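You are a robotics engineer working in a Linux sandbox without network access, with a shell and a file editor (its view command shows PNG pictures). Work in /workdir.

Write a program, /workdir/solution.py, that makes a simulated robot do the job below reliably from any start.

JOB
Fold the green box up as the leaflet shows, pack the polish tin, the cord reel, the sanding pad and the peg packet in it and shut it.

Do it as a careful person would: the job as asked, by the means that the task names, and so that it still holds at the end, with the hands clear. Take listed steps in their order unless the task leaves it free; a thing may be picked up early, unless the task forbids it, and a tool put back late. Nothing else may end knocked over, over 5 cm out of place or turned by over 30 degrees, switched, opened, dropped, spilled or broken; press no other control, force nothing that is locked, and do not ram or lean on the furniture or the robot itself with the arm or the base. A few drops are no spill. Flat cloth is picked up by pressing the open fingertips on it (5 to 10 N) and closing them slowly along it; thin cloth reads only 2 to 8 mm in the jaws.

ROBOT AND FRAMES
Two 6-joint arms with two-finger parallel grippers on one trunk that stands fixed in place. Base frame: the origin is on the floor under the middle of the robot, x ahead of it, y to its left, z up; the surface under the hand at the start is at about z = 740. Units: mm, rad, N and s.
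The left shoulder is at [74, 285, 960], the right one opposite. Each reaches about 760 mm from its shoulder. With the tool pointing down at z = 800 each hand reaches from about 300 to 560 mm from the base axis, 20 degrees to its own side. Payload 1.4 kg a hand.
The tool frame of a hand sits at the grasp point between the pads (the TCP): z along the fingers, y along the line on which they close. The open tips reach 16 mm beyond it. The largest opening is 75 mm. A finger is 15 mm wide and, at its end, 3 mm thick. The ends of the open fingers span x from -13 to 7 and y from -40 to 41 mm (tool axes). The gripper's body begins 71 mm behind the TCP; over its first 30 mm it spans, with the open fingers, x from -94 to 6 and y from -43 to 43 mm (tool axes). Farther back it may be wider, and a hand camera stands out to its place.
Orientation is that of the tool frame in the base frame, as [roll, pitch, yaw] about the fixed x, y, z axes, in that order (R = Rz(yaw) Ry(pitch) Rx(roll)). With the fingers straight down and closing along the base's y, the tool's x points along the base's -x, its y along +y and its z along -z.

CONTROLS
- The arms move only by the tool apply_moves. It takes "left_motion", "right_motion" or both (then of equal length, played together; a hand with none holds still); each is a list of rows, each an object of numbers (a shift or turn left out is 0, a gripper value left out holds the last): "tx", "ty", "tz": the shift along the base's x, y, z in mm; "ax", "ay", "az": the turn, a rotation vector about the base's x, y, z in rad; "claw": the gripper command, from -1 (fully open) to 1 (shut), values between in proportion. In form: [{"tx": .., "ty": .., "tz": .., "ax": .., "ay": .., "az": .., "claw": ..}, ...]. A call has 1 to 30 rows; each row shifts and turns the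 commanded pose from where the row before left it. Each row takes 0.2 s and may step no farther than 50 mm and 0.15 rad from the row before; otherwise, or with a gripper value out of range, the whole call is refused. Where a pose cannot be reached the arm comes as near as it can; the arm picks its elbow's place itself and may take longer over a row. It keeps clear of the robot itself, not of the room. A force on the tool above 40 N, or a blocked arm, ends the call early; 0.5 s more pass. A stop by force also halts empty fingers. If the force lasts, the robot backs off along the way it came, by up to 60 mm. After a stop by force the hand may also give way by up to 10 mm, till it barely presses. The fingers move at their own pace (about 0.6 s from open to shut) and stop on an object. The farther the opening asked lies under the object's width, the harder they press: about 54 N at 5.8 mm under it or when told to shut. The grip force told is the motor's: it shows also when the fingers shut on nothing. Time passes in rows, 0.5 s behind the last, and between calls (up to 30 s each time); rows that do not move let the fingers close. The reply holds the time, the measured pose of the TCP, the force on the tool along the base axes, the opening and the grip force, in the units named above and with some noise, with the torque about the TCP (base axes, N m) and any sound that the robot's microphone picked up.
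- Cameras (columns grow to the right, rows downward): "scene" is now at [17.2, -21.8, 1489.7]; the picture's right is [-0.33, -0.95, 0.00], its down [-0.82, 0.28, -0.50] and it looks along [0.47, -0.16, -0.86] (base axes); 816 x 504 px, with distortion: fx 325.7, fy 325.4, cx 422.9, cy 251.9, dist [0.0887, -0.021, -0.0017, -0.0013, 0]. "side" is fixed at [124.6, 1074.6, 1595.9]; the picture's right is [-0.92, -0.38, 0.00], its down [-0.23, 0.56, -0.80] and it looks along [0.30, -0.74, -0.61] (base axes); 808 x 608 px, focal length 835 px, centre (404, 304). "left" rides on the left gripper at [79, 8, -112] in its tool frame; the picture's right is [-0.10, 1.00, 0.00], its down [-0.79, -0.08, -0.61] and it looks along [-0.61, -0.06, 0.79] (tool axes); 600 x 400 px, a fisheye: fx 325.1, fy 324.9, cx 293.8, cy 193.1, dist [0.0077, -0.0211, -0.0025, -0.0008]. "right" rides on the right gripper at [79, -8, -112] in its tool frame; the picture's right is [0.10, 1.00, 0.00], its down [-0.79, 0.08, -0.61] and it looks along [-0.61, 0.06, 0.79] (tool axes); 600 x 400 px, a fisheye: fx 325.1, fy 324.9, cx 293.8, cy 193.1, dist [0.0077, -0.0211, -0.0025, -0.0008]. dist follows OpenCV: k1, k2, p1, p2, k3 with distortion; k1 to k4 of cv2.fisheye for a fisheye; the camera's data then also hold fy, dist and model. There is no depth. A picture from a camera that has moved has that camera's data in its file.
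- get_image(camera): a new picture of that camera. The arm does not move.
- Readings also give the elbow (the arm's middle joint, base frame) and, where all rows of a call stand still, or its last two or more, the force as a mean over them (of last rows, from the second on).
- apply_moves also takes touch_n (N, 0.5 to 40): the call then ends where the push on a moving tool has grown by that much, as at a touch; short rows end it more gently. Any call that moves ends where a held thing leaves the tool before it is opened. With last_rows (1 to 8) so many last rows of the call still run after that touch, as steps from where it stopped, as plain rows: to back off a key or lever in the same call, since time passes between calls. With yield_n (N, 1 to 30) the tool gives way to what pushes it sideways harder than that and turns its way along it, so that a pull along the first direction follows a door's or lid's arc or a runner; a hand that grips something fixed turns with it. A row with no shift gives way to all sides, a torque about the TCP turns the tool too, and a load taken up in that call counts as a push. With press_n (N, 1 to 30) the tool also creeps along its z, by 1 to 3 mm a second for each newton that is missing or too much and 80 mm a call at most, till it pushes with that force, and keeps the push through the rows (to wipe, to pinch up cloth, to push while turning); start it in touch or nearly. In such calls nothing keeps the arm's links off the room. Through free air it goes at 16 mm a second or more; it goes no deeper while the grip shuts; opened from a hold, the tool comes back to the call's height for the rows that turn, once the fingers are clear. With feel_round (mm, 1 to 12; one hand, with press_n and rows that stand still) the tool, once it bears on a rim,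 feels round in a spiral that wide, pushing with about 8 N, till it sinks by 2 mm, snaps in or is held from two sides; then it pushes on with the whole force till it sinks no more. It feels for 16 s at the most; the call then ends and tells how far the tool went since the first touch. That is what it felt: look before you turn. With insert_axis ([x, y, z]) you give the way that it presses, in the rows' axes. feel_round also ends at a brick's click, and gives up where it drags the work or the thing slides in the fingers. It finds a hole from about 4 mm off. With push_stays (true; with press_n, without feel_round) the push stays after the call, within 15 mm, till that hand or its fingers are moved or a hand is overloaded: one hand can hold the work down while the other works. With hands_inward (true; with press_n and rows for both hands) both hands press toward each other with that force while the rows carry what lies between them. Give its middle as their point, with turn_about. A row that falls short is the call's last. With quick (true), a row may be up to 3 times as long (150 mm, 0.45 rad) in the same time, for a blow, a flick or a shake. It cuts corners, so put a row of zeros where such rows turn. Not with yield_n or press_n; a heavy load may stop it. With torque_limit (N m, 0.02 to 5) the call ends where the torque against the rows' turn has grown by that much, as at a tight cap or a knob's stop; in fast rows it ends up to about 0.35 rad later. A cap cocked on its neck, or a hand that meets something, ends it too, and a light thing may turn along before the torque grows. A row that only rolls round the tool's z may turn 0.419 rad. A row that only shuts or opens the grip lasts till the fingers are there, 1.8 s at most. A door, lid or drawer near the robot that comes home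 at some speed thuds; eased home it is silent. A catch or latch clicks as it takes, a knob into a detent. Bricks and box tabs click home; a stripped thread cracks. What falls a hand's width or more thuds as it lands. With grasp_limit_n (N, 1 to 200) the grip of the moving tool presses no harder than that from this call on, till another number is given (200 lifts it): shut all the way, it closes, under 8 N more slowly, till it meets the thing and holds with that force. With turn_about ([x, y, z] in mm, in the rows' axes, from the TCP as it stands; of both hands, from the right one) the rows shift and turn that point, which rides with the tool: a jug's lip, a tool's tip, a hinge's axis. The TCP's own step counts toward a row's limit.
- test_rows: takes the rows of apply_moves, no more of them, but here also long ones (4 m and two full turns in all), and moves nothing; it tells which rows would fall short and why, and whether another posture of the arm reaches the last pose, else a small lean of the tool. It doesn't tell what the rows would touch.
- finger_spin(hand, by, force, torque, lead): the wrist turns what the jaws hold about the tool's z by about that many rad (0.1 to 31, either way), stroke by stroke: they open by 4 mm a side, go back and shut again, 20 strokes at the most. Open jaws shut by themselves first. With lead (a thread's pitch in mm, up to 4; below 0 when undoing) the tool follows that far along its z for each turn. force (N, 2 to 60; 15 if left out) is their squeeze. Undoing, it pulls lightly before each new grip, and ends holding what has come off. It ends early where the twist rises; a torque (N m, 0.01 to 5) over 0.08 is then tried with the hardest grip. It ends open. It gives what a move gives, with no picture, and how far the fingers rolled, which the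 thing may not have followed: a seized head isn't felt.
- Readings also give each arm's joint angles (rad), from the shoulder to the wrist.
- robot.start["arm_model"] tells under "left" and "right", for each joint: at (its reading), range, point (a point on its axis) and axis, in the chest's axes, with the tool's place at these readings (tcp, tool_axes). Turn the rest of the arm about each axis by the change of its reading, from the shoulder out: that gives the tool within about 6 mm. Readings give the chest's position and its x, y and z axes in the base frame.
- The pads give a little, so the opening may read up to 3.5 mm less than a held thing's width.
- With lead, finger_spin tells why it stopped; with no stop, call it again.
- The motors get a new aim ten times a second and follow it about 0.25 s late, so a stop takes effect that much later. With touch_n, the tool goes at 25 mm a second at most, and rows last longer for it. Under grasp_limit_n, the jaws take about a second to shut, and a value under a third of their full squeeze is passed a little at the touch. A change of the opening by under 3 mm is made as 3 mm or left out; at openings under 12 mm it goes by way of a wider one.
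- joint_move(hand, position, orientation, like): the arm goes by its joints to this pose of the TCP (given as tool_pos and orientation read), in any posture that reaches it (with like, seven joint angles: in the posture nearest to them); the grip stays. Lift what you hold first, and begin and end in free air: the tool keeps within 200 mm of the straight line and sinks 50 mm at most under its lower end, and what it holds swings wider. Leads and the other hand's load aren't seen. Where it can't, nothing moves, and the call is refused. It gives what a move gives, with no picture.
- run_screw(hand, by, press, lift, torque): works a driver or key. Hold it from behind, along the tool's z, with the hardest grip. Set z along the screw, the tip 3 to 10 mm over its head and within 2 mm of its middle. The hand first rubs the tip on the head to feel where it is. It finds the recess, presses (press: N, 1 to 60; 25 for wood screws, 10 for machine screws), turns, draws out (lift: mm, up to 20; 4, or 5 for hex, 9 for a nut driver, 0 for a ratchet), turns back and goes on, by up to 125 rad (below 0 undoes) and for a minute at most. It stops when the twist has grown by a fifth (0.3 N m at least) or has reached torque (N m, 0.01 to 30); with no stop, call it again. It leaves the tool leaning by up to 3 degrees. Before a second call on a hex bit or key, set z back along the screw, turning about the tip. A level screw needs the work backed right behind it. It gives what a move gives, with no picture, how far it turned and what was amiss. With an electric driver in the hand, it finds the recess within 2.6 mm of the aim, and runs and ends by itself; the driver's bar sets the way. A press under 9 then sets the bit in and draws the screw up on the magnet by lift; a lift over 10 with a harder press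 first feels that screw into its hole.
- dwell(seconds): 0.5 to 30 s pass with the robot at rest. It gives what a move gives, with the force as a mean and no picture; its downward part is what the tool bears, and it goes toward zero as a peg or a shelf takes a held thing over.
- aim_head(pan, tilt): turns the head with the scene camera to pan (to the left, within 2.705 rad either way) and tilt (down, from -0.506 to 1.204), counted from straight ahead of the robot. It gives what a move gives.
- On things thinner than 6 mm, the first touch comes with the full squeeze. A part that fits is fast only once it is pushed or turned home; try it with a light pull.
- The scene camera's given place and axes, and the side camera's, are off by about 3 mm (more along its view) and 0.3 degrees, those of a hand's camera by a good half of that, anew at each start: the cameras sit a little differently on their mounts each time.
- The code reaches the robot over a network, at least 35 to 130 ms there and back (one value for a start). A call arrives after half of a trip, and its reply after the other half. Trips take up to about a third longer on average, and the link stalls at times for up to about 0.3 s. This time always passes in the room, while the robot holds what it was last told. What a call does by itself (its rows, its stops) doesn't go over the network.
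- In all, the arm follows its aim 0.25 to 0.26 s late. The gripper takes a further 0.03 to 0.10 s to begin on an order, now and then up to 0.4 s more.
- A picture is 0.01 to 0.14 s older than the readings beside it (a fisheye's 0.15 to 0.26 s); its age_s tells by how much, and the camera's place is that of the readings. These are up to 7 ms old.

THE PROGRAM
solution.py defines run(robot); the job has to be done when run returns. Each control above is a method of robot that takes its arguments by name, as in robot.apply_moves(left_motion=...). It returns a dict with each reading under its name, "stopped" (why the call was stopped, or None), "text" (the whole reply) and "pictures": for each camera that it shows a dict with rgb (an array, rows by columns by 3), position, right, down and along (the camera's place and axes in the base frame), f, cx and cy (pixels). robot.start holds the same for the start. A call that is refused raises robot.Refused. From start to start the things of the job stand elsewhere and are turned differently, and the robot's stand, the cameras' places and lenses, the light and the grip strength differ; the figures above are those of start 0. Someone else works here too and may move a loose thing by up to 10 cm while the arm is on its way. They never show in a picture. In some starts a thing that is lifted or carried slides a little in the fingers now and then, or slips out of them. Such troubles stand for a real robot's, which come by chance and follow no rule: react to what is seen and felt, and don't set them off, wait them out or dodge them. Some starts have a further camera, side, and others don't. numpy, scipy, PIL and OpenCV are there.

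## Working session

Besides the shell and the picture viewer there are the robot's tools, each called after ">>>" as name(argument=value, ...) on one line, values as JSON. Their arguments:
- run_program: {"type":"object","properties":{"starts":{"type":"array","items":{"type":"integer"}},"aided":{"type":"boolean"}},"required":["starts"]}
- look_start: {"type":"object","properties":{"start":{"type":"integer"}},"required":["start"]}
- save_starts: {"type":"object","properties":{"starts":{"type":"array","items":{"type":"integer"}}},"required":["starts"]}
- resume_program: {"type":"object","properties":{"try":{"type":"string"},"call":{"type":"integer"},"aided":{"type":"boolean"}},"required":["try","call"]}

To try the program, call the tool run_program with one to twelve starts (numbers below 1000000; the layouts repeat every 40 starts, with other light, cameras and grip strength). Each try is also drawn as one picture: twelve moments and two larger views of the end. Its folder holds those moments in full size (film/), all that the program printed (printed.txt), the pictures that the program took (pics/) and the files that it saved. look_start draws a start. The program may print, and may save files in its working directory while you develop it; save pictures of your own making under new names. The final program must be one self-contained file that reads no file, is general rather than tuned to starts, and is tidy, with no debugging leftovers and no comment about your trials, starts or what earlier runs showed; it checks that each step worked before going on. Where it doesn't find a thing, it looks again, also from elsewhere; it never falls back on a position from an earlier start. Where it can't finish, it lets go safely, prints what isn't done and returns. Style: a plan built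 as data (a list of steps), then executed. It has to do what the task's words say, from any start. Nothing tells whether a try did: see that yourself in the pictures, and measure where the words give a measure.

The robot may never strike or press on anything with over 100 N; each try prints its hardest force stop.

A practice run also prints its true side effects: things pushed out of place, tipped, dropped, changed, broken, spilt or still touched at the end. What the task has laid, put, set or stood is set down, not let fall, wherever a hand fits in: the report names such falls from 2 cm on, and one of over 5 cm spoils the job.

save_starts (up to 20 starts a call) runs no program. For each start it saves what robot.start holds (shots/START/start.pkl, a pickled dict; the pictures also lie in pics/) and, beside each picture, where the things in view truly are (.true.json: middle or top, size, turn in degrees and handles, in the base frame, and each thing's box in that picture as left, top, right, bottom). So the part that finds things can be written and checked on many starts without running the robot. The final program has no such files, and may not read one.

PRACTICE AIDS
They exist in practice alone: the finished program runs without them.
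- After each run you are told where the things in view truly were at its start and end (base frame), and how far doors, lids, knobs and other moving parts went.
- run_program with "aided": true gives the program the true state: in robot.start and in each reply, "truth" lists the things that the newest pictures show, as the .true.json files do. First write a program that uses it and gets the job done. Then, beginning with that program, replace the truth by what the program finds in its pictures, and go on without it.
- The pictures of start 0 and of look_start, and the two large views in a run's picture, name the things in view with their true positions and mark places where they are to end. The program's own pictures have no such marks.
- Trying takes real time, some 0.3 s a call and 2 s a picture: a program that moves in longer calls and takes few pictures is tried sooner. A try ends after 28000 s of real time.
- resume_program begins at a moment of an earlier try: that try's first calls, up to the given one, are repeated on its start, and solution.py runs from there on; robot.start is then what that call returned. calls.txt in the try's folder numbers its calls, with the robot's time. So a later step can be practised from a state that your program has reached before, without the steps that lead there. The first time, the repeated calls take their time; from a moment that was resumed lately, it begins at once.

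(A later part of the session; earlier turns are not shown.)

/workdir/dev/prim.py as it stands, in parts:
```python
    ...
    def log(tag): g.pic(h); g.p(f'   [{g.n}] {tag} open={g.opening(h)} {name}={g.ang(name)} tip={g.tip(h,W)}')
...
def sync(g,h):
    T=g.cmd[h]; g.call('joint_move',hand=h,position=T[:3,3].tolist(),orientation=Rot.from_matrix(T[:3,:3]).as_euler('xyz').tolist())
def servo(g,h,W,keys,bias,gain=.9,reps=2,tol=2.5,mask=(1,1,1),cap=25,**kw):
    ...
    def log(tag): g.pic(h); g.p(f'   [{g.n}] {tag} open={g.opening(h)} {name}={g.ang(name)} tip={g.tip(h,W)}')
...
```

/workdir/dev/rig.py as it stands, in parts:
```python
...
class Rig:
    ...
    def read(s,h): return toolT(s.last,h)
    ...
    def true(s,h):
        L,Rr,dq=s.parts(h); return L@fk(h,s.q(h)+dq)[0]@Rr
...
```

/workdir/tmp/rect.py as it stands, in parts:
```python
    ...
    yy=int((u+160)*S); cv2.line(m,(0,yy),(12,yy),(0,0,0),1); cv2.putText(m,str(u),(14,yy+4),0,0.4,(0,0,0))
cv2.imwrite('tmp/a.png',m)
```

View /workdir/tmp/avg.png

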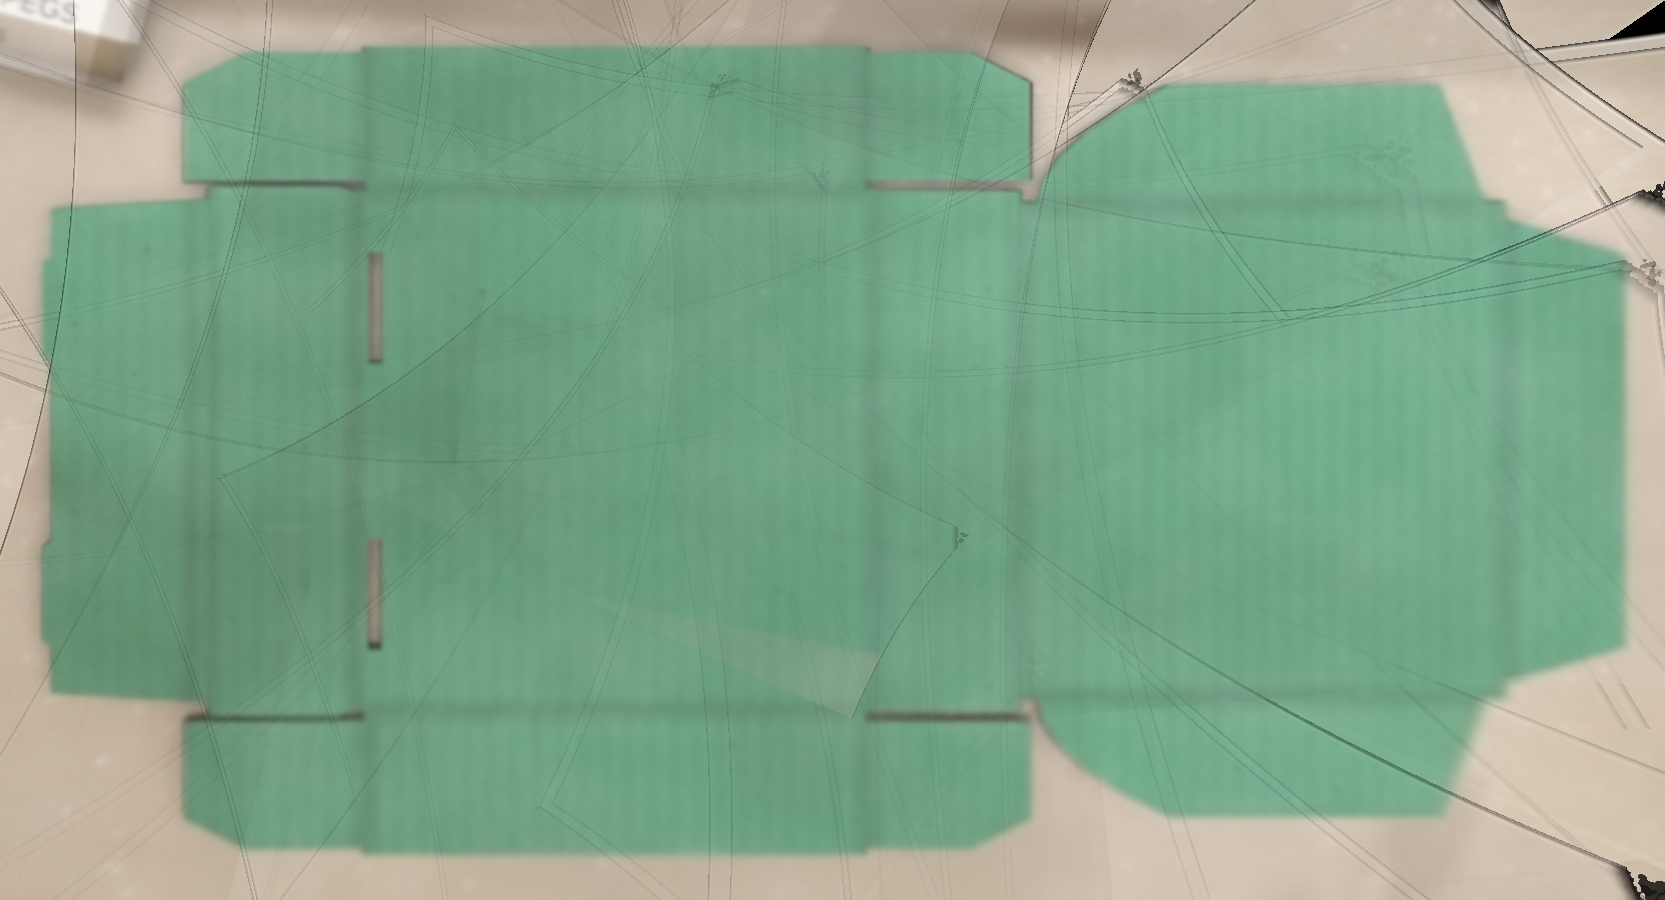

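```bash
mkdir -p /workdir/src; cd /workdir; cat > src/p1.py <<'E'
"""Fold the green box up from its flat blank, pack four things into it and shut it.

Lengths are in mm and angles in degrees, save for joint angles (rad).  The box frame has its
origin under the middle of the box's floor, with u toward the far side and v toward the lid.
"""
import re

import cv2
import numpy as np
from scipy.ndimage import map_coordinates
from scipy.optimize import least_squares
from scipy.spatial.transform import Rotation

inv = np.linalg.inv
norm = np.linalg.norm
LEFT, RIGHT = HANDS = ('left', 'right')
TABLE = 740.0


class Trouble(Exception):
    """A step did not go as it should."""


# ---------------------------------------------------------------- geometry

def vec(*values):
    return np.array(values, float)


def cos(deg):
    return np.cos(np.radians(deg))


def sin(deg):
    return np.sin(np.radians(deg))


def wrap(deg, period=360):
    return (deg + period / 2) % period - period / 2


def rot(vector):
    return cv2.Rodrigues(np.asarray(vector, float))[0]


def unrot(R):
    return Rotation.from_matrix(R).as_rotvec()


def rx(deg):
    return rot((np.radians(deg), 0, 0))


def ry(deg):
    return rot((0, np.radians(deg), 0))


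def rz(deg):
    return rot((0, 0, np.radians(deg)))


def pose(R, p):
    T = np.eye(4)
    T[:3, :3], T[:3, 3] = R, p
    return T


def flat(x, y, yaw=0):
    return pose(rz(yaw), (x, y, 0))


def at(T, points):
    return np.asarray(points, float) @ T[:3, :3].T + T[:3, 3]


def nudged(T, d):
    """T shifted by d[:3] and turned on the spot by d[3:], in units of 1/200 rad."""
    return pose(rot(d[3:] / 200) @ T[:3, :3], T[:3, 3] + d[:3])


def apart(T, T0):
    return np.r_[T[:3, 3] - T0[:3, 3], 200 * unrot(T[:3, :3] @ T0[:3, :3].T)]


def ramp(x, zero, one):
    return np.clip((x - zero) / (one - zero), 0, 1)


def lean(toward=0, tilt=0, spin=0):
    """Fingers down, spun about the vertical, then tilted to point toward a compass direction."""
    return rot(np.radians(tilt) * vec(sin(toward), -cos(toward), 0)) @ rz(spin) @ np.diag([-1., 1, -1])


BENCH = pose(np.eye(3), (0, 0, TABLE))

# ---------------------------------------------------------------- the arms

SHOULDER = {LEFT: vec(60, 300, 960), RIGHT: vec(60, -300, 960)}
LINKS = ((vec(0, 0, 0), 2), (vec(20, 0, 0), 1), (vec(0, 0, 264), 1),
         (vec(245, 0, 60), 1), (vec(74, 0, 0), 2), (vec(0, 0, 0), 0))
FLANGE = pose([[0, 0, 1], [0, 1, 0], [-1, 0, 0]], (166.3, 0, -44))
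LOW = vec(-2.5, -1.536, -1.25, -1.536, -1.536, -2.059)
HIGH = vec(2.5, 2.059, 1.484, 1.536, 1.536, 2.059)
STIFFNESS = vec(72, 72, 72, 16, 16, 8)
TIP = (-3, 0, 16)


def forward(hand, q):
    """The tool's pose, and a point on each joint's axis with that axis."""
    p, R, points, axes = SHOULDER[hand], np.eye(3), [], []
    for (offset, axis), angle in zip(LINKS, q):
        p = p + R @ offset
        points.append(p)
        axes.append(R[:, axis])
        R = R @ rot(np.eye(3)[axis] * angle)
    return pose(R, p) @ FLANGE, np.array(points), np.array(axes)


def backward(hand, T):
    """Joint angles for a tool pose; beyond the arm's reach the elbow lies outside its range."""
    F = T @ inv(FLANGE)
    w = F[:3, 3] - SHOULDER[hand]
    swing = np.arctan2(w[1], w[0])
    M = rot((0, 0, -swing)) @ F[:3, :3]
    pitch = np.arctan2(-M[2, 0], M[0, 0])
    pitch += 2 * np.pi * (pitch < -np.pi / 2)
    r, z = np.hypot(w[0], w[1]) - 20 - 74 * np.cos(pitch), w[2] + 74 * np.sin(pitch)
    upper, fore = 264., np.hypot(245, 60)
    bend = np.arccos(np.clip((r * r + z * z - upper ** 2 - fore ** 2) / (2 * upper * fore), -1, 1))
    lift = np.arctan2(r, z) - np.arctan2(fore * np.sin(bend), upper + fore * np.cos(bend))
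    elbow = bend - np.pi / 2 + np.arctan2(60, 245)
    return vec(swing, lift, elbow, pitch - lift - elbow,
               np.arcsin(np.clip(M[1, 0], -1, 1)), np.arctan2(-M[1, 2], M[1, 1]))


def room(q):
    """Degrees left to the nearest joint limit."""
    return np.degrees(np.minimum(q - LOW, HIGH - q)).min()


class Arm:
    """An arm with its errors: joint offsets, the pose of its foot and the seat of its camera."""
    SPREAD = np.r_[[20.] * 9, [3.] * 3, [2.] * 3]

    def __init__(self, hand, mount):
        self.hand, self.mount, self.error = hand, mount, np.zeros(15)

    @property
    def offsets(self):
        return self.error[:6] / 200

    @property
    def foot(self):
        R, middle = rot(self.error[9:12] / 200), vec(400, 0, 800)
        return pose(R, middle - R @ middle + self.error[6:9])

    def tool(self, q):
        return self.foot @ forward(self.hand, q + self.offsets)[0] @ pose(np.eye(3), self.error[12:])

    def joints(self, T):
        return backward(self.hand, inv(self.foot) @ T @ pose(np.eye(3), -self.error[12:])) - self.offsets

    def camera(self, q):
        return self.tool(q) @ self.mount

    def balls(self, q, opening):
        """Rows of x, y, z, radius that cover the arm; the last three are its camera."""
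        T, p = self.tool(q), at(self.foot, forward(self.hand, q + self.offsets)[1])
        links = [(*(a + t * (b - a)), 58) for a, b in ((p[1], p[2]), (p[2], p[3])) for t in np.linspace(0, 1, 7)]
        hand = [(-3 - reach * t, side * (opening / 2 + 2 + 13 * t), 12 - 77 * t, 10 + 14 * t)
                for side in (-1, 1) for reach in (8, 40, 72) for t in np.linspace(0, 1, 7)]
        hand += [(x, y, -90, 30) for x in (-15, -45, -75) for y in (-38, 0, 38)]
        hand += [(-44, 0, -130, 42), (-44, 0, -166, 48), (20, 0, -112, 18), (48, 0, -112, 18), (79, 0, -115, 28)]
        hand = np.array(hand)
        return np.r_[links, np.c_[at(T, hand[:, :3]), hand[:, 3]]]


# ---------------------------------------------------------------- the box

HALF = 1.4
NEAR, FAR = -1, 1
SIDE = {NEAR: 'near side', FAR: 'far side'}
WING = {NEAR: 'near wing', FAR: 'far wing'}
FRONT_EAR = {NEAR: 'near front ear', FAR: 'far front ear'}
BACK_EAR = {NEAR: 'near back ear', FAR: 'far back ear'}


class Panel:
    """A convex panel of the flat blank; its outline begins with the two ends of its hinge."""

    def __init__(self, parent, outline):
        self.parent, self.corners = parent, np.c_[outline, np.full(len(outline), HALF)]
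        edges = np.roll(self.corners, -1, 0) - self.corners
        normals = np.cross(edges, (0, 0, 1)) / norm(edges, axis=1)[:, None]
        self.normals = normals * np.sign(np.sum(normals * (self.corners - self.corners.mean(0)), 1))[:, None]
        self.bounds = np.sum(self.normals * self.corners, 1)
        self.axis = np.cross((0, 0, 1), self.normals[0])
        self.length = (self.bounds[0] - self.corners @ self.normals[0]).max()
        self.rim = [(a + e * s / norm(e), n, i > 0)
                    for i, (a, e, n) in enumerate(zip(self.corners, edges, self.normals)) if norm(e) > 10
                    for s in np.linspace(3, norm(e) - 3, int(norm(e) / 5))]


def strip(parent, v0, v1, w0, w1):
    return Panel(parent, [(-w0, v0), (w0, v0), (w1, v1), (-w1, v1)])


PANELS = {
    'floor': strip(None, -86.5, 86.5, 86.5, 86.5),
    'front wall': strip('floor', -86.5, -134.6, 86.5, 86.5),
    'wall top': strip('front wall', -134.6, -141.4, 83.5, 83.5),
    'inner wall': strip('wall top', -141.4, -188.3, 83.5, 80.5),
    'back wall': strip('floor', 86.5, 134.5, 86.5, 86.5),
    'lid': strip('back wall', 134.5, 297.5, 82, 82),
    'tuck': strip('lid', 297.5, 336.5, 77, 65),
}
for su in (NEAR, FAR):
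    for name, parent, outline in (
            (SIDE[su], 'floor', [(86.5, -83.3), (86.5, 83.3), (134.5, 83.3), (134.5, -83.3)]),
            (FRONT_EAR[su], SIDE[su], [(133, -83.3), (89.5, -83.3), (89.5, -143.3), (123, -143.3), (133, -124)]),
            (BACK_EAR[su], SIDE[su], [(133, 83.3), (89.5, 83.3), (89.5, 138.3), (122.5, 138.3), (133, 119)]),
            (WING[su], 'lid', [(82, 289.5), (82, 140), (96, 145), (107, 156.5), (115, 168), (122, 183), (122, 276)])):
        PANELS[name] = Panel(parent, np.multiply(outline, (su, 1)))
NAMES = list(PANELS)
RIM = [(i, *sample) for i, (name, panel) in enumerate(PANELS.items()) for sample in panel.rim
       if not (name == 'inner wall' and sample[0][1] < -188 and 27 < abs(sample[0][0]) < 67)]
RIM_PANEL, RIM_POINT, RIM_NORMAL, RIM_CUT = map(np.array, zip(*RIM))


class Box(dict):
    """Where the box stands (x, y, yaw) and how far each panel is folded."""

    def __missing__(self, name):
        return 0.0

    def but(self, changes):
        return Box({**self, **changes})

    @property
    def frame(self):
        return BENCH @ flat(self['x'], self['y'], self['yaw'])

    def panels(self):
        """Each panel's pose: from the flat blank to the base frame."""
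        poses = {'floor': self.frame}
        for name, panel in list(PANELS.items())[1:]:
            R, pivot = rot(-np.radians(self[name]) * panel.axis * -1), panel.corners[0]
            poses[name] = poses[panel.parent] @ pose(R, pivot - R @ pivot)
        return poses

    def outlines(self):
        return [at(T, PANELS[name].corners) for name, T in self.panels().items()]

    def place(self, index, points):
        T = np.array(list(self.panels().values()))[index]
        return np.einsum('nij,nj->ni', T[:, :3, :3], points) + T[:, :3, 3]

    def hit(self, eye, points):
        """For the rays from the eye through the points: how far behind the point each meets card."""
        rays = points - eye
        nearest = np.full(len(points), np.inf)
        for name, T in self.panels().items():
            panel, start, way = PANELS[name], at(inv(T), eye), rays @ T[:3, :3]
            t = (HALF + HALF * np.sign(start[2] - HALF) - start[2]) / (way[:, 2] + 1e-9)
            inside = ((start + t[:, None] * way) @ panel.normals.T <= panel.bounds + 0.3).all(1)
            nearest = np.where(inside & (t > 0), np.minimum(nearest, t), nearest)
        return (nearest - 1) * norm(rays, axis=1)


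# Length, width and height; the tin and the reel are round.
THINGS = {'peg packet': (70, 36, 21), 'sanding pad': (66, 42, 20), 'polish tin': (51, 51, 20), 'cord reel': (48, 48, 22)}


def is_round(name):
    return THINGS[name][0] == THINGS[name][1]


def footprint(name, x, y, yaw, grow=0):
    length, width = np.add(THINGS[name][:2], 2 * grow) / 2
    angles = np.arange(0, 360, 15)
    shape = (np.c_[cos(angles), sin(angles)] if is_round(name) else vec((1, 1), (-1, 1), (-1, -1), (1, -1)))
    return at(flat(x, y, yaw), np.c_[shape * (length, width), np.zeros(len(shape))])

E
sed -i 's/rot(-np.radians(self\[name\]) \* panel.axis \* -1)/rot(np.radians(self[name]) * panel.axis)/' src/p1.py
cat > src/p2.py <<'E'

# ---------------------------------------------------------------- pictures

def camera_pose(picture):
    u, _, v = np.linalg.svd(np.array([picture['right'], picture['down'], picture['along']]).T)
    return pose(u @ v, picture['position'])


class View:
    """A picture, the pose of its camera and the balls that cover the robot in it."""

    def __init__(self, picture, T, balls):
        self.picture, self.T, self.balls = picture, T, balls
        self.rgb = cv2.GaussianBlur(picture['rgb'].astype(np.float32), (0, 0), 0.6)
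        self.excess = self.rgb[..., 1] - self.rgb[..., 0]
        self.green = ramp(self.excess / (self.rgb[..., 1] + self.rgb[..., 0] + 20), 0, 0.15)

    @property
    def eye(self):
        return self.T[:3, 3]

    def pixels(self, points, T=None):
        p, (x, y, z) = self.picture, np.moveaxis(at(inv(self.T if T is None else T), points), -1, 0)
        d = p.get('dist', [0] * 5)
        if p.get('model') == 'fisheye':
            r = np.hypot(x, y) + 1e-9
            t = np.arctan2(r, z)
            k = t * np.polyval([d[3], d[2], d[1], d[0], 1], t * t) / r
            a, b, out = x * k, y * k, t > 1.05
        else:
            x, y = x / np.maximum(z, 1e-3), y / np.maximum(z, 1e-3)
            r2 = x * x + y * y
            k = np.polyval([d[4], d[1], d[0], 1], r2)
            a, b = x * k + 2 * d[2] * x * y + d[3] * (r2 + 2 * x * x), y * k + d[2] * (r2 + 2 * y * y) + 2 * d[3] * x * y
            out = r2 > 2.2
        return np.where(out[..., None], -1e4, np.stack([p['f'] * a + p['cx'], p.get('fy', p['f']) * b + p['cy']], -1))

    def shows(self, points):
        """Which points lie in the picture and are not behind the robot."""
        px, rays = self.pixels(points), points - self.eye
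        shown = ((px > 4) & (px < np.array(self.rgb.shape[1::-1]) - 5)).all(-1)
        far = norm(rays, axis=-1)
        for *middle, radius in self.balls:
            offset = middle - self.eye
            along = np.clip(rays @ offset / far, 0, far)
            shown &= offset @ offset - 2 * along * (rays @ offset) / far + along ** 2 > radius ** 2
        return shown

    @staticmethod
    def sample(image, px):
        return map_coordinates(image, np.moveaxis(px, -1, 0)[::-1], order=1, mode='nearest')


class Map:
    """A view spread out on a level plane: rows run along x, columns along y."""

    def __init__(self, view, x, y, z, cell):
        self.view, self.origin, self.z, self.cell = view, vec(x[0], y[0]), z, cell
        X, Y = np.meshgrid(np.arange(*x, cell), np.arange(*y, cell), indexing='ij')
        self.points = np.stack([X, Y, np.full(X.shape, TABLE + z)], -1)
        self.px = view.pixels(self.points).astype(np.float32)
        self.shown = view.shows(self.points)

    def spread(self, image):
        return cv2.remap(image, self.px[..., 0], self.px[..., 1], cv2.INTER_LINEAR)

    def cast(self, points):
        """Where points appear on the plane."""
        eye = self.view.eye
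        return (eye + (points - eye) * ((TABLE + self.z - eye[2]) / (points[:, 2] - eye[2]))[:, None])[:, :2]

    def paint(self, shapes, origin=None, size=None):
        origin = self.origin if origin is None else origin
        mask = np.zeros(self.shown.shape if size is None else (size, size), np.uint8)
        for shape in shapes:
            cells = np.round((shape[:, :2] - origin)[:, ::-1] / self.cell * 16).astype(np.int32)
            cv2.fillConvexPoly(mask, cv2.convexHull(cells), 1, shift=4)
        return mask

    def match(self, signs, shapes, middle, reach, border):
        """Slide the shapes over a map of +1 (like them) and -1 (unlike): the best fit, -1 to 1, and its place."""
        n = int(reach / self.cell)
        inside = self.paint(shapes, middle - n * self.cell, 2 * n + 1)
        ring = cv2.dilate(inside, disc(border / self.cell)) - inside
        template = (inside / inside.sum() - ring / ring.sum()).astype(np.float32) / 2
        score = cv2.filter2D(signs.astype(np.float32), -1, template, borderType=cv2.BORDER_CONSTANT)
        best = np.unravel_index(score.argmax(), score.shape)
        return score[best], self.points[best][:2]


def disc(radius):
    return cv2.getStructuringElement(cv2.MORPH_ELLIPSE, (2 * int(radius) + 1,) * 2)


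# ---------------------------------------------------------------- seeing the box

def visible_edges(view, box, only=None):
    """Points on the box where green meets something else: a step to the bench, or a cut edge's brown stripe."""
    keep = np.isin(RIM_PANEL, [NAMES.index(name) for name in only or NAMES])
    index, point, normal, cut = RIM_PANEL[keep], RIM_POINT[keep], RIM_NORMAL[keep], RIM_CUT[keep]
    P = box.place(index, point)
    out, up = box.place(index, point + normal) - P, box.place(index, point + (0, 0, 1)) - P
    sight = view.eye - P
    pixel = norm(sight, axis=1)[:, None] / view.picture['f']
    face = np.sign(np.sum(up * sight, 1))[:, None]
    across = np.cross(np.cross(out, up), sight)
    across *= np.sign(np.sum(across * out, 1))[:, None] / (norm(across, axis=1)[:, None] + 1e-9)
    width = np.maximum(-2 * HALF * np.sum(face * up * across, 1), 0)[:, None] * cut[:, None]
    corner = P + face * up * HALF
    inner = box.hit(view.eye, corner - 2.5 * pixel * across)
    outer = box.hit(view.eye, corner + (width + 2.5 * pixel) * across)
    clear = (box.hit(view.eye, P) > -12) & (np.minimum(inner, outer) > -25) & view.shows(P)
    clear &= view.shows(P + 6 * pixel * across)
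    step = np.isfinite(inner) & np.isinf(outer)
    stripe = np.isfinite(inner) & np.isfinite(outer) & (width[:, 0] > 0.6 * pixel[:, 0]) & (outer > 12)
    keep = clear & (step | stripe)
    point = point + np.where(step[:, None], face * vec(0, 0, HALF), 0)
    way = view.pixels(P + across) - view.pixels(P)
    return index[keep], point[keep], (way / (norm(way, axis=1)[:, None] + 1e-9))[keep], stripe[keep], (width / pixel)[keep, 0]


def edge_strength(view, px, way, stripe, width, shifts):
    """How much the picture looks like each edge, when that is shifted across itself by some pixels."""
    def green(offset):
        spots = px[:, None] + way[:, None] * (shifts + offset)[..., None]
        along = way[:, None, ::-1] * (1, -1)
        return np.mean([view.sample(view.green, spots + t * along) for t in (-1, 0, 1)], 0)
    half = np.where(stripe, width / 2 + 1.5, 1.5)[:, None]
    inside, middle, outside = green(-half), green(0 * half), green(half)
    return np.where(stripe[:, None], 1.5 * (np.minimum(inside, outside) - middle), inside - outside)


def find_edges(view, box, reach):
    """The box's edges as panel, point on it, direction across it, and the pixel where each is seen."""
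    index, point, way, stripe, width = visible_edges(view, box)
    px, shifts = view.pixels(box.place(index, point)), np.arange(-reach, reach + .1, .5)
    strength = edge_strength(view, px, way, stripe, width, shifts)
    best = np.argmax(strength * (1 - 0.4 * np.abs(shifts) / reach), 1)
    found = strength[np.arange(len(best)), best] > 0.35
    px = px + way * shifts[best][:, None]
    fine = np.arange(-3, 3.1, .5)
    profile = view.sample(view.excess, px[:, None] + way[:, None] * fine[:, None])
    high, low = profile[:, :2].mean(1, keepdims=True), profile[:, -2:].mean(1, keepdims=True)
    level = np.clip((profile - low) / np.maximum(high - low, 5), -.2, 1.2)
    dip = np.maximum(np.minimum(high, low) - profile, 0) + 1e-6
    px = px + way * np.where(stripe, dip @ fine / dip.sum(1), level.sum(1) / 2 - 3.25)[:, None]
    return index[found], point[found], way[found], px[found], len(found)


def settle(residuals, x, prior, scale):
    """Robust Gauss-Newton steps on residuals in pixels, with a prior round zero; also gives the information."""
    for _ in range(3):
        r = residuals(x)
        J = np.array([(residuals(x + 0.05 * e) - r) / 0.05 for e in np.eye(len(x))]).T
        weight = 1 / (1 + (r / scale) ** 2)
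        information = (J.T * weight) @ J + np.diag(prior ** -2.)
        x = x - np.linalg.solve(information, J.T @ (weight * r) + x * prior ** -2.)
    return x, information


def fit_box(views, box, spread, reaches=(6, 3, 2)):
    """Fit the values named in spread to the edges; gives the box, each value's error and the share of edges found."""
    names, x = list(spread), np.zeros(len(spread))

    def moved(x):
        return box.but({name: box[name] + d for name, d in zip(names, x)})

    for reach in reaches:
        scales = [max(1, 300 / norm(view.eye - box.frame[:3, 3])) for view in views]
        seen = [find_edges(view, moved(x), reach * k) for view, k in zip(views, scales)]

        def residuals(x):
            return np.concatenate([np.sum((view.pixels(moved(x).place(index, point)) - px) * way, 1) / k
                                   for view, k, (index, point, way, px, _) in zip(views, scales, seen)])
        x, information = settle(residuals, x, vec(*spread.values()), reach / 4)
    share = np.sum(np.abs(residuals(x)) < 1) / max(30, sum(edges[-1] for edges in seen))
    return moved(x), dict(zip(names, np.sqrt(np.diag(inv(information))))), share


def family(name):
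    return [name] + [grandchild for child in NAMES if PANELS[child].parent == name for grandchild in family(child)]


def scan_fold(views, box, name, angles):
    """The angle, of those given, at which a panel's edges are best borne out by the pictures."""
    scores = []
    for angle in angles:
        trial, score = box.but({name: angle}), 0
        for view in views:
            index, point, way, stripe, width = visible_edges(view, trial, family(name))
            strength = edge_strength(view, view.pixels(trial.place(index, point)), way, stripe, width, vec(-1, 0, 1))
            score += np.sum(np.clip(strength.max(1), 0, 0.8) - 0.3)
        scores.append(score)
    return float(angles[np.argmax(scores)])


def search_box(view, box, yaws):
    """Look for the box, folded as it is, all over the bench."""
    top = Map(view, (40, 900), (-550, 800), HALF, 4)
    signs, best = (2 * top.spread(view.green) - 1) * top.shown, (-1, box)
    for yaw in yaws:
        trial = box.but({'yaw': yaw})
        score, (x, y) = top.match(signs, list(map(top.cast, trial.outlines())), vec(box['x'], box['y']), 380, 24)
        if score > best[0]:
            best = score, trial.but({'x': x, 'y': y})
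    return best


def fit_camera(view, box, rough):
    """The camera's pose from the blank's outline, its information, and the share of edges found."""
    if rough:
        grid = vec(*[(u, v, HALF) for u in range(-220, 221, 12) for v in range(-270, 421, 12)])
        points = at(box.frame, grid)
        points = points[view.shows(points)]
        inside, start = np.isfinite(box.hit(view.eye, points)) - .5, view.T

        def overlap(d):
            px = view.pixels(points, nudged(start, np.r_[0, 0, 0, d]))
            return (view.sample(view.green, px) - .5) @ inside
        best = np.zeros(3)
        for size in (14, 5):
            best = max((best + size * (vec(*d) - 2) for d in np.ndindex(5, 5, 5)), key=overlap)
        view.T = nudged(start, np.r_[0, 0, 0, best])
    start, x = view.T, np.zeros(6)
    for reach in (24, 12, 6, 3):
        index, point, way, px, expected = find_edges(view, box, reach)
        P = box.place(index, point)

        def residuals(x):
            return np.sum((view.pixels(P, nudged(start, x)) - px) * way, 1)
        x, information = settle(residuals, x, np.full(6, 15.), reach / 5)
        view.T = nudged(start, x)
    return view.T, information, np.sum(np.abs(residuals(x)) < 1) / max(60, expected)

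E
cat > tmp/t1.py <<'E'
import json,glob,pickle,time
exec(open('src/p1.py').read()); exec(open('src/p2.py').read())
np.set_printoptions(precision=2,suppress=True,linewidth=200)
def toolT(r,h): return pose(Rotation.from_euler('xyz',r[h+'_orientation']).as_matrix(),r[h+'_tool_pos'])
def truth(s):
    d={}
    for f in glob.glob(f'shots/{s}/pics/*.true.json'):
        for t in json.load(open(f)).get('things',[]): d[t['name']]=t
    return d
def mkview(st,cam):
    arms={h:Arm(h,inv(toolT(st,h))@camera_pose(st['pictures'][h])) for h in HANDS}
    balls=np.concatenate([arms[h].balls(backward(h,toolT(st,h)),75)[:-3 if h==cam else None] for h in HANDS])
    return View(st['pictures'][cam],camera_pose(st['pictures'][cam]),balls)
def draw(view,box):
    im=view.picture['rgb'][...,::-1].copy(); im=cv2.resize(im,None,fx=2,fy=2,interpolation=cv2.INTER_CUBIC)
    i,p,w,s,_=visible_edges(view,box)
    for q,k in zip(view.pixels(box.place(i,p)),s): cv2.circle(im,tuple(np.round((q+.25)*2).astype(int).tolist()),1,(255,0,0) if k else (0,0,255),-1)
    return im
E
python3 - <<'E'
exec(open('/workdir/tmp/t1.py').read())
b=Box({'x':0,'y':0,'near side':90,'near front ear':90,'front wall':90,'far wing':90}); 
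for n,o in zip(NAMES,b.outlines()):
    if b[n]: print(n,o.mean(0))
E_=[]
for s in range(40):
    st=pickle.load(open(f'shots/{s}/start.pkl','rb')); t=truth(s)['green box']; v=mkview(st,'scene'); t0=time.time()
    sc,b=search_box(v,Box(x=400,y=100),np.arange(0,360,4)); t1=time.time()
    b,e,sh=fit_box([v],b,dict(x=10,y=10,yaw=3))
    E_.append((sc,b['x']-t['centre'][0],b['y']-t['centre'][1],wrap(b['yaw']-t['yaw']),sh,e['x'],e['y'],t1-t0,time.time()-t1))
print(np.percentile(E_,[0,5,50,95,100],axis=0))
ims=[]
for s,cam in ((5,'left'),(0,'left')):
    st=pickle.load(open(f'shots/{s}/start.pkl','rb')); t=truth(s)['green box']; v=mkview(st,cam); b=Box(x=t['centre'][0],y=t['centre'][1],yaw=t['yaw']); T0=v.T
    T,I,sh=fit_camera(v,b,True); print(apart(T,T0),np.sqrt(np.diag(inv(I))),sh); ims.append(cv2.resize(draw(v,b),(800,533)))
cv2.imwrite('tmp/m.png',np.hstack(ims))
E
```

```text
front wall [  0.   -86.5  765.45]
near side [-86.5   0.  765.4]
near front ear [-54.36 -83.3  768.5 ]
far wing [ 82.   194.   763.11]
[[  0.25 -40.94  -4.84  -0.59   0.31   0.21   0.25   0.43   0.04]
 [  0.31  -3.79  -2.2   -0.39   0.71   0.22   0.34   0.45   0.04]
 [  0.45   1.07   2.27  -0.04   0.97   0.3    0.42   0.46   0.04]
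 [  0.71   6.62   8.08   0.57   0.99   0.45   0.61   0.48   0.04]
 [  0.76   8.14  90.34 176.6    1.     1.59   3.24   0.49   0.04]]
[  6.79   5.41   2.09   2.17   7.17 -11.04] [1.68 1.64 0.84 0.64 0.88 0.34] 0.9821428571428571
[-6.02 -4.51 -5.4   2.16 -9.65  3.93] [0.54 0.98 0.9  0.35 0.39 0.27] 0.9954545454545455
```

View /workdir/tmp/m.png

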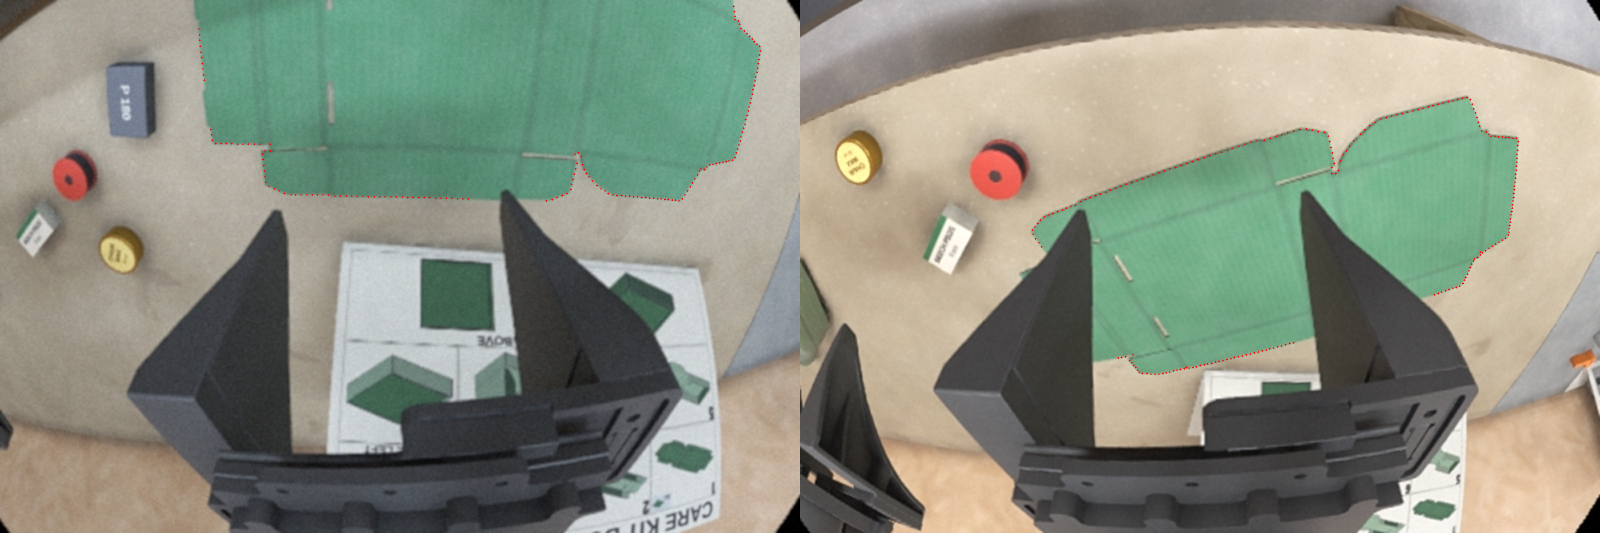

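```bash
cd /workdir; cat >> src/p2.py <<'E'

# ---------------------------------------------------------------- seeing the bench and the things

def tints(view, box):
    """Lightness, redness and yellowness of each pixel, as logarithms of ratios to the bench's colour."""
    around = Map(view, (box['x'] - 60, box['x'] + 220), (-440, box['y'] + 200), 0, 8)
    colours = around.spread(view.rgb)[around.shown]
    colours = colours[(colours[:, 0] > colours[:, 2] * 1.03) & (colours[:, 0] < colours[:, 1] * 1.3)]
    bench = np.median(colours, 0) if len(colours) > 20 else vec(185, 170, 148)
    r, g, b = np.moveaxis(np.log((cv2.GaussianBlur(view.rgb, (0, 0), 0.6) + 6) / (bench + 6)), -1, 0).astype(np.float32)
    return g, r - g, g - b


def likeness(name, view, box):
    """How much each pixel looks like the thing, from 0 to 1."""
    light, red, yellow = tints(view, box)
    if name == 'cord reel':
        return ramp(red, 0.25, 0.6)
    if name == 'polish tin':
        return ramp(yellow, 0.12, 0.3) * ramp(red, 0.32, 0.22) * ramp(red, -0.2, -0.1)
    if name == 'sanding pad':
        return ramp(yellow, -0.16, -0.28) * ramp(light, 0.05, -0.2) * ramp(red, -0.42, -0.3)
    return ramp(yellow, -0.03, -0.08) * ramp(light, -0.35, -0.05) * ramp(red, -0.25, -0.15)


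def search_thing(name, view, box, x, y, allowed, base=0):
    """The best place for a thing that stands at height base within x and y: fit, x, y, yaw."""
    height = THINGS[name][2]
    top = Map(view, x, y, base + height, 2)
    signs = (2 * top.spread(likeness(name, view, box)) - 1) * top.shown
    signs = np.where(allowed(top), signs, np.minimum(signs, 0))

    def best_of(yaws, middle, solid):
        results = []
        for yaw in yaws:
            outline = footprint(name, *middle, yaw) + (0, 0, TABLE + base)
            corners = np.r_[outline + (0, 0, height), outline + (0, 0, height * (1 - solid))]
            score, place = top.match(signs, [top.cast(corners)], middle, 70, 8)
            results.append((score, *place, yaw))
        return max(results)

    rough = best_of([0] if is_round(name) else range(0, 180, 15), vec(np.mean(x), np.mean(y)), 0)
    return vec(*best_of([0] if is_round(name) else rough[3] + np.arange(-12, 13, 3), vec(*rough[1:3]), SOLID[name]))


SOLID = {'peg packet': 0, 'sanding pad': 1, 'polish tin': 1, 'cord reel': 0}


class Bench:
    """The bench's near edge, and how far each spot on it is from whatever else stands there."""

    def __init__(self, view, box):
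        self.top = top = Map(view, (60, 900), (-700, 700), 0, 4)
        light, red, yellow = map(top.spread, tints(view, box))
        bare = (ramp(np.abs(red), 0.12, 0.06) * ramp(np.abs(yellow), 0.11, 0.05) * ramp(light, -0.6, -0.35))
        blank = cv2.dilate(top.paint(map(top.cast, box.outlines())), disc(3)) > 0
        open_view = top.shown & ~blank
        x, y = top.points[..., 0], top.points[..., 1]

        def step(line):
            beyond = x - line[0] - line[1] * y
            near = open_view & (np.abs(y) < 420)
            return np.sum(bare[near & (beyond > 0) & (beyond < 40)]) - np.sum(bare[near & (beyond < 0) & (beyond > -24)]) * 2
        self.line = max(((x0, slope) for x0 in np.arange(100, box['x'] - 40, 4) for slope in np.arange(-.12, .13, .02)), key=step)
        self.on = x > self.edge(y)
        taken = cv2.morphologyEx((open_view & self.on & (bare < 0.4)).astype(np.uint8), cv2.MORPH_CLOSE, disc(2))
        fixed = cv2.dilate(cv2.morphologyEx(taken, cv2.MORPH_OPEN, disc(12)), disc(10)) & cv2.morphologyEx(taken, cv2.MORPH_OPEN, disc(2))
        self.free = cv2.distanceTransform(1 - fixed, cv2.DIST_L2, 3) * top.cell

    def edge(self, y):
        return self.line[0] + self.line[1] * y

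    def clearance(self, points):
        cells = (np.asarray(points)[..., :2] - self.top.origin) / self.top.cell
        return map_coordinates(self.free, np.moveaxis(cells, -1, 0).reshape(2, -1), order=1, mode='nearest').reshape(cells.shape[:-1])

E
python3 - <<'E'
exec(open('/workdir/tmp/t1.py').read())
def load(run,n):
    p=json.load(open(f'runs/{run}_start8/pics/{n}.json')); p['rgb']=cv2.imread(f'runs/{run}_start8/pics/{n}.png')[...,::-1].copy(); return View(p,camera_pose(p),[])
ims=[]
sides={n:90 for d in (SIDE,FRONT_EAR,BACK_EAR) for n in d.values()}
for run,n,init,scan in (('046','311_scene',sides,[n for n in sides]),('053','463_scene',{**sides,'front wall':90,'wall top':90,'inner wall':90},['near wing','far wing','tuck']),('053','486_scene',{**sides,'front wall':90,'wall top':90,'inner wall':90},['near wing','far wing','tuck'])):
    v=load(run,n); b=Box(x=376,y=-41,yaw=3,**init); t0=time.time()
    b,e,sh=fit_box([v],b,dict(x=10,y=10,yaw=3))
    for k in scan: b[k]=scan_fold([v],b,k,np.arange(0,130,4))
    print({k:b[k] for k in scan})
    b,e,sh=fit_box([v],b,dict(x=10,y=10,yaw=3,**{k:5 for k in scan}),(3,2))
    print({k:(round(b[k],1).item(),round(e[k],1).item()) for k in e},sh,time.time()-t0); ims.append(draw(v,b)[480:780,560:1080])
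cv2.imwrite('tmp/m.png',np.hstack(ims))
E
grep -h "^   \[\(273\|272\|271\|435\|457\)\]" runs/046*/out.txt runs/053*/out.txt
cat > tmp/t2.py <<'E'
exec(open('/workdir/tmp/t1.py').read())
ims=[]; R={n:[] for n in THINGS}
for s in range(40):
    st=pickle.load(open(f'shots/{s}/start.pkl','rb')); tr=truth(s); t=tr['green box']; v=mkview(st,'scene'); t0=time.time()
    b=Box(x=t['centre'][0],y=t['centre'][1],yaw=t['yaw']); be=Bench(v,b)
    im=be.top.spread(v.rgb).astype(np.uint8)[...,::-1].copy(); im[be.free==0]=(im[be.free==0]*(1,.4,.4)); im[be.on&~np.roll(be.on,1,0)]=(0,0,255)
    for n in THINGS:
        r=search_thing(n,v,b,(140,800),(-480,200),lambda top:(top.points[...,0]>be.edge(top.points[...,1]))&(be.clearance(top.points)>0))
        if n in tr:
            c=tr[n]['centre']; vis=v.shows(footprint(n,c[0],c[1],tr[n]['yaw'])+(0,0,760)).mean()
            R[n].append((s,vis,r[0],r[1]-c[0],r[2]-c[1],0 if is_round(n) else wrap(r[3]-tr[n]['yaw'],180)))
    im=im[::-1,::-1].copy(); cv2.putText(im,f'{s} {be.line[0]:.0f}',(3,16),0,0.6,(0,0,255),2); ims.append(cv2.resize(im,None,fx=.62,fy=.62,interpolation=cv2.INTER_AREA))
print(time.time()-t0)
for n,r in R.items():
    r=np.array(r); g=r[r[:,1]==1]; print(n,len(g)); print(np.percentile(g[:,2:],[0,10,50,90,100],axis=0).T); print(r[(r[:,1]>.7)&(np.abs(r[:,3:]).max(1)>14)]); print('hidden',r[r[:,1]<.2][:,2])
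cv2.imwrite('tmp/a.png',np.vstack([np.hstack(ims[i:i+8]) for i in range(0,40,8)]))
E
python3 tmp/t2.py
```

```text
{'near side': 72.0, 'far side': 92.0, 'near front ear': 4.0, 'far front ear': 84.0, 'near back ear': 4.0, 'far back ear': 84.0}
{'x': (372.4, 0.3), 'y': (-39.7, 0.3), 'yaw': (2.7, 0.1), 'near side': (73.3, 1.4), 'far side': (90.9, 0.7), 'near front ear': (4.1, 1.0), 'far front ear': (87.5, 1.2), 'near back ear': (6.0, 2.6), 'far back ear': (86.3, 1.2)} 0.8628158844765343 0.6885004043579102
{'near wing': 76.0, 'far wing': 124.0, 'tuck': 0.0}
{'x': (367.3, 0.2), 'y': (-42.6, 0.3), 'yaw': (3.9, 0.1), 'near wing': (76.0, 5.0), 'far wing': (124.0, 5.0), 'tuck': (3.2, 4.0)} 0.7486338797814208 0.36691975593566895
{'near wing': 68.0, 'far wing': 68.0, 'tuck': 64.0}
{'x': (367.2, 0.2), 'y': (-44.0, 0.3), 'yaw': (3.8, 0.1), 'near wing': (69.5, 0.7), 'far wing': (66.8, 1.4), 'tuck': (61.1, 1.1)} 0.8369565217391305 0.37457919120788574
   [273]  t 571.0 [377.0, -39.0, 742.0] 3.0 0 left back ear=87 left front ear=84 left side=89 right back ear=84 right front ear=86 right side=90
   [435] rest t 789.6 [371.0, -41.0, 742.0] 4.0 0 left lid wing=66 lid flap=64 right lid wing=65
   [457] rest t 820.8 [372.0, -40.0, 742.0] 4.0 0 left lid wing=66 lid flap=64 right lid wing=102
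0.9373147487640381
peg packet 28
[[  0.46   0.59   0.68   0.78   0.81]
 [ -8.    -5.     0.5    8.3  215.  ]
 [ -9.    -4.3    2.5    9.3  208.  ]
 [ -9.    -6.3    1.5    5.3    8.  ]]
[[  1.     1.     0.61  -3.    15.     5.  ]
 [ 36.     1.     0.46 215.   208.     0.  ]]
hidden [0.5  0.5  0.47 0.45]
sanding pad 32
[[   0.14    0.23    0.25    0.27    0.28]
 [-204.   -151.8     2.    117.9   172.  ]
 [-297.   -112.7     0.5   284.2   452.  ]
 [ -69.    -28.8     2.5    49.7    74.  ]]
[[   1.      0.75    0.24   57.    -50.    -77.  ]
 [   3.      1.      0.27  108.    233.     51.  ]
 [   4.      1.      0.25 -160.    213.     38.  ]
 [   5.      1.      0.26  172.    -87.      3.  ]
 [   6.      1.      0.25   86.   -130.    -69.  ]
 [   8.      1.      0.26  119.    -58.    -26.  ]
 [  11.      1.      0.27  156.    -14.     65.  ]
 [  13.      1.      0.26   70.    -93.    -26.  ]
 [  14.      1.      0.25  -98.    308.    -52.  ]
 [  16.      1.      0.27   18.   -101.     -9.  ]
 [  18.      1.      0.26  -22.    236.    -27.  ]
 [  19.      1.      0.24  -51.    148.    -21.  ]
 [  20.      1.      0.25  142.     17.      2.  ]
 [  21.      1.      0.25 -114.    149.     72.  ]
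 [  22.      1.      0.26  -96.    277.     38.  ]
 [  23.      0.75    0.25   78.     33.     69.  ]
 [  25.      1.      0.24   30.    172.    -29.  ]
 [  28.      1.      0.24 -156.    285.     15.  ]
 [  29.      1.      0.25  -51.   -162.     15.  ]
 [  30.      1.      0.25 -159.    330.     15.  ]
 [  31.      1.      0.26 -204.    -75.     16.  ]
 [  32.      1.      0.25   84.    -40.     74.  ]
 [  33.      1.      0.25    0.    452.    -12.  ]
 [  34.      1.      0.24    5.      0.    -15.  ]
 [  36.      1.      0.26   50.   -297.     36.  ]
 [  37.      1.      0.25    2.   -114.    -40.  ]
 [  38.      0.75    0.26   59.     56.    -85.  ]]
hidden [0.25]
polish tin 33
[[ 0.33  0.38  0.61  0.76  0.83]
 [-6.   -1.    2.    5.8   8.  ]
 [-4.   -2.    1.    4.    7.  ]
 [ 0.    0.    0.    0.    0.  ]]
[]
hidden [0.24 0.25 0.25 0.24]
cord reel 36
[[  0.67   0.78   0.82   0.84   0.85]
 [-10.    -7.    -2.     2.5    4.  ]
 [ -5.    -0.5    2.     6.     7.  ]
 [  0.     0.     0.     0.     0.  ]]
[]
hidden [0.24]
```

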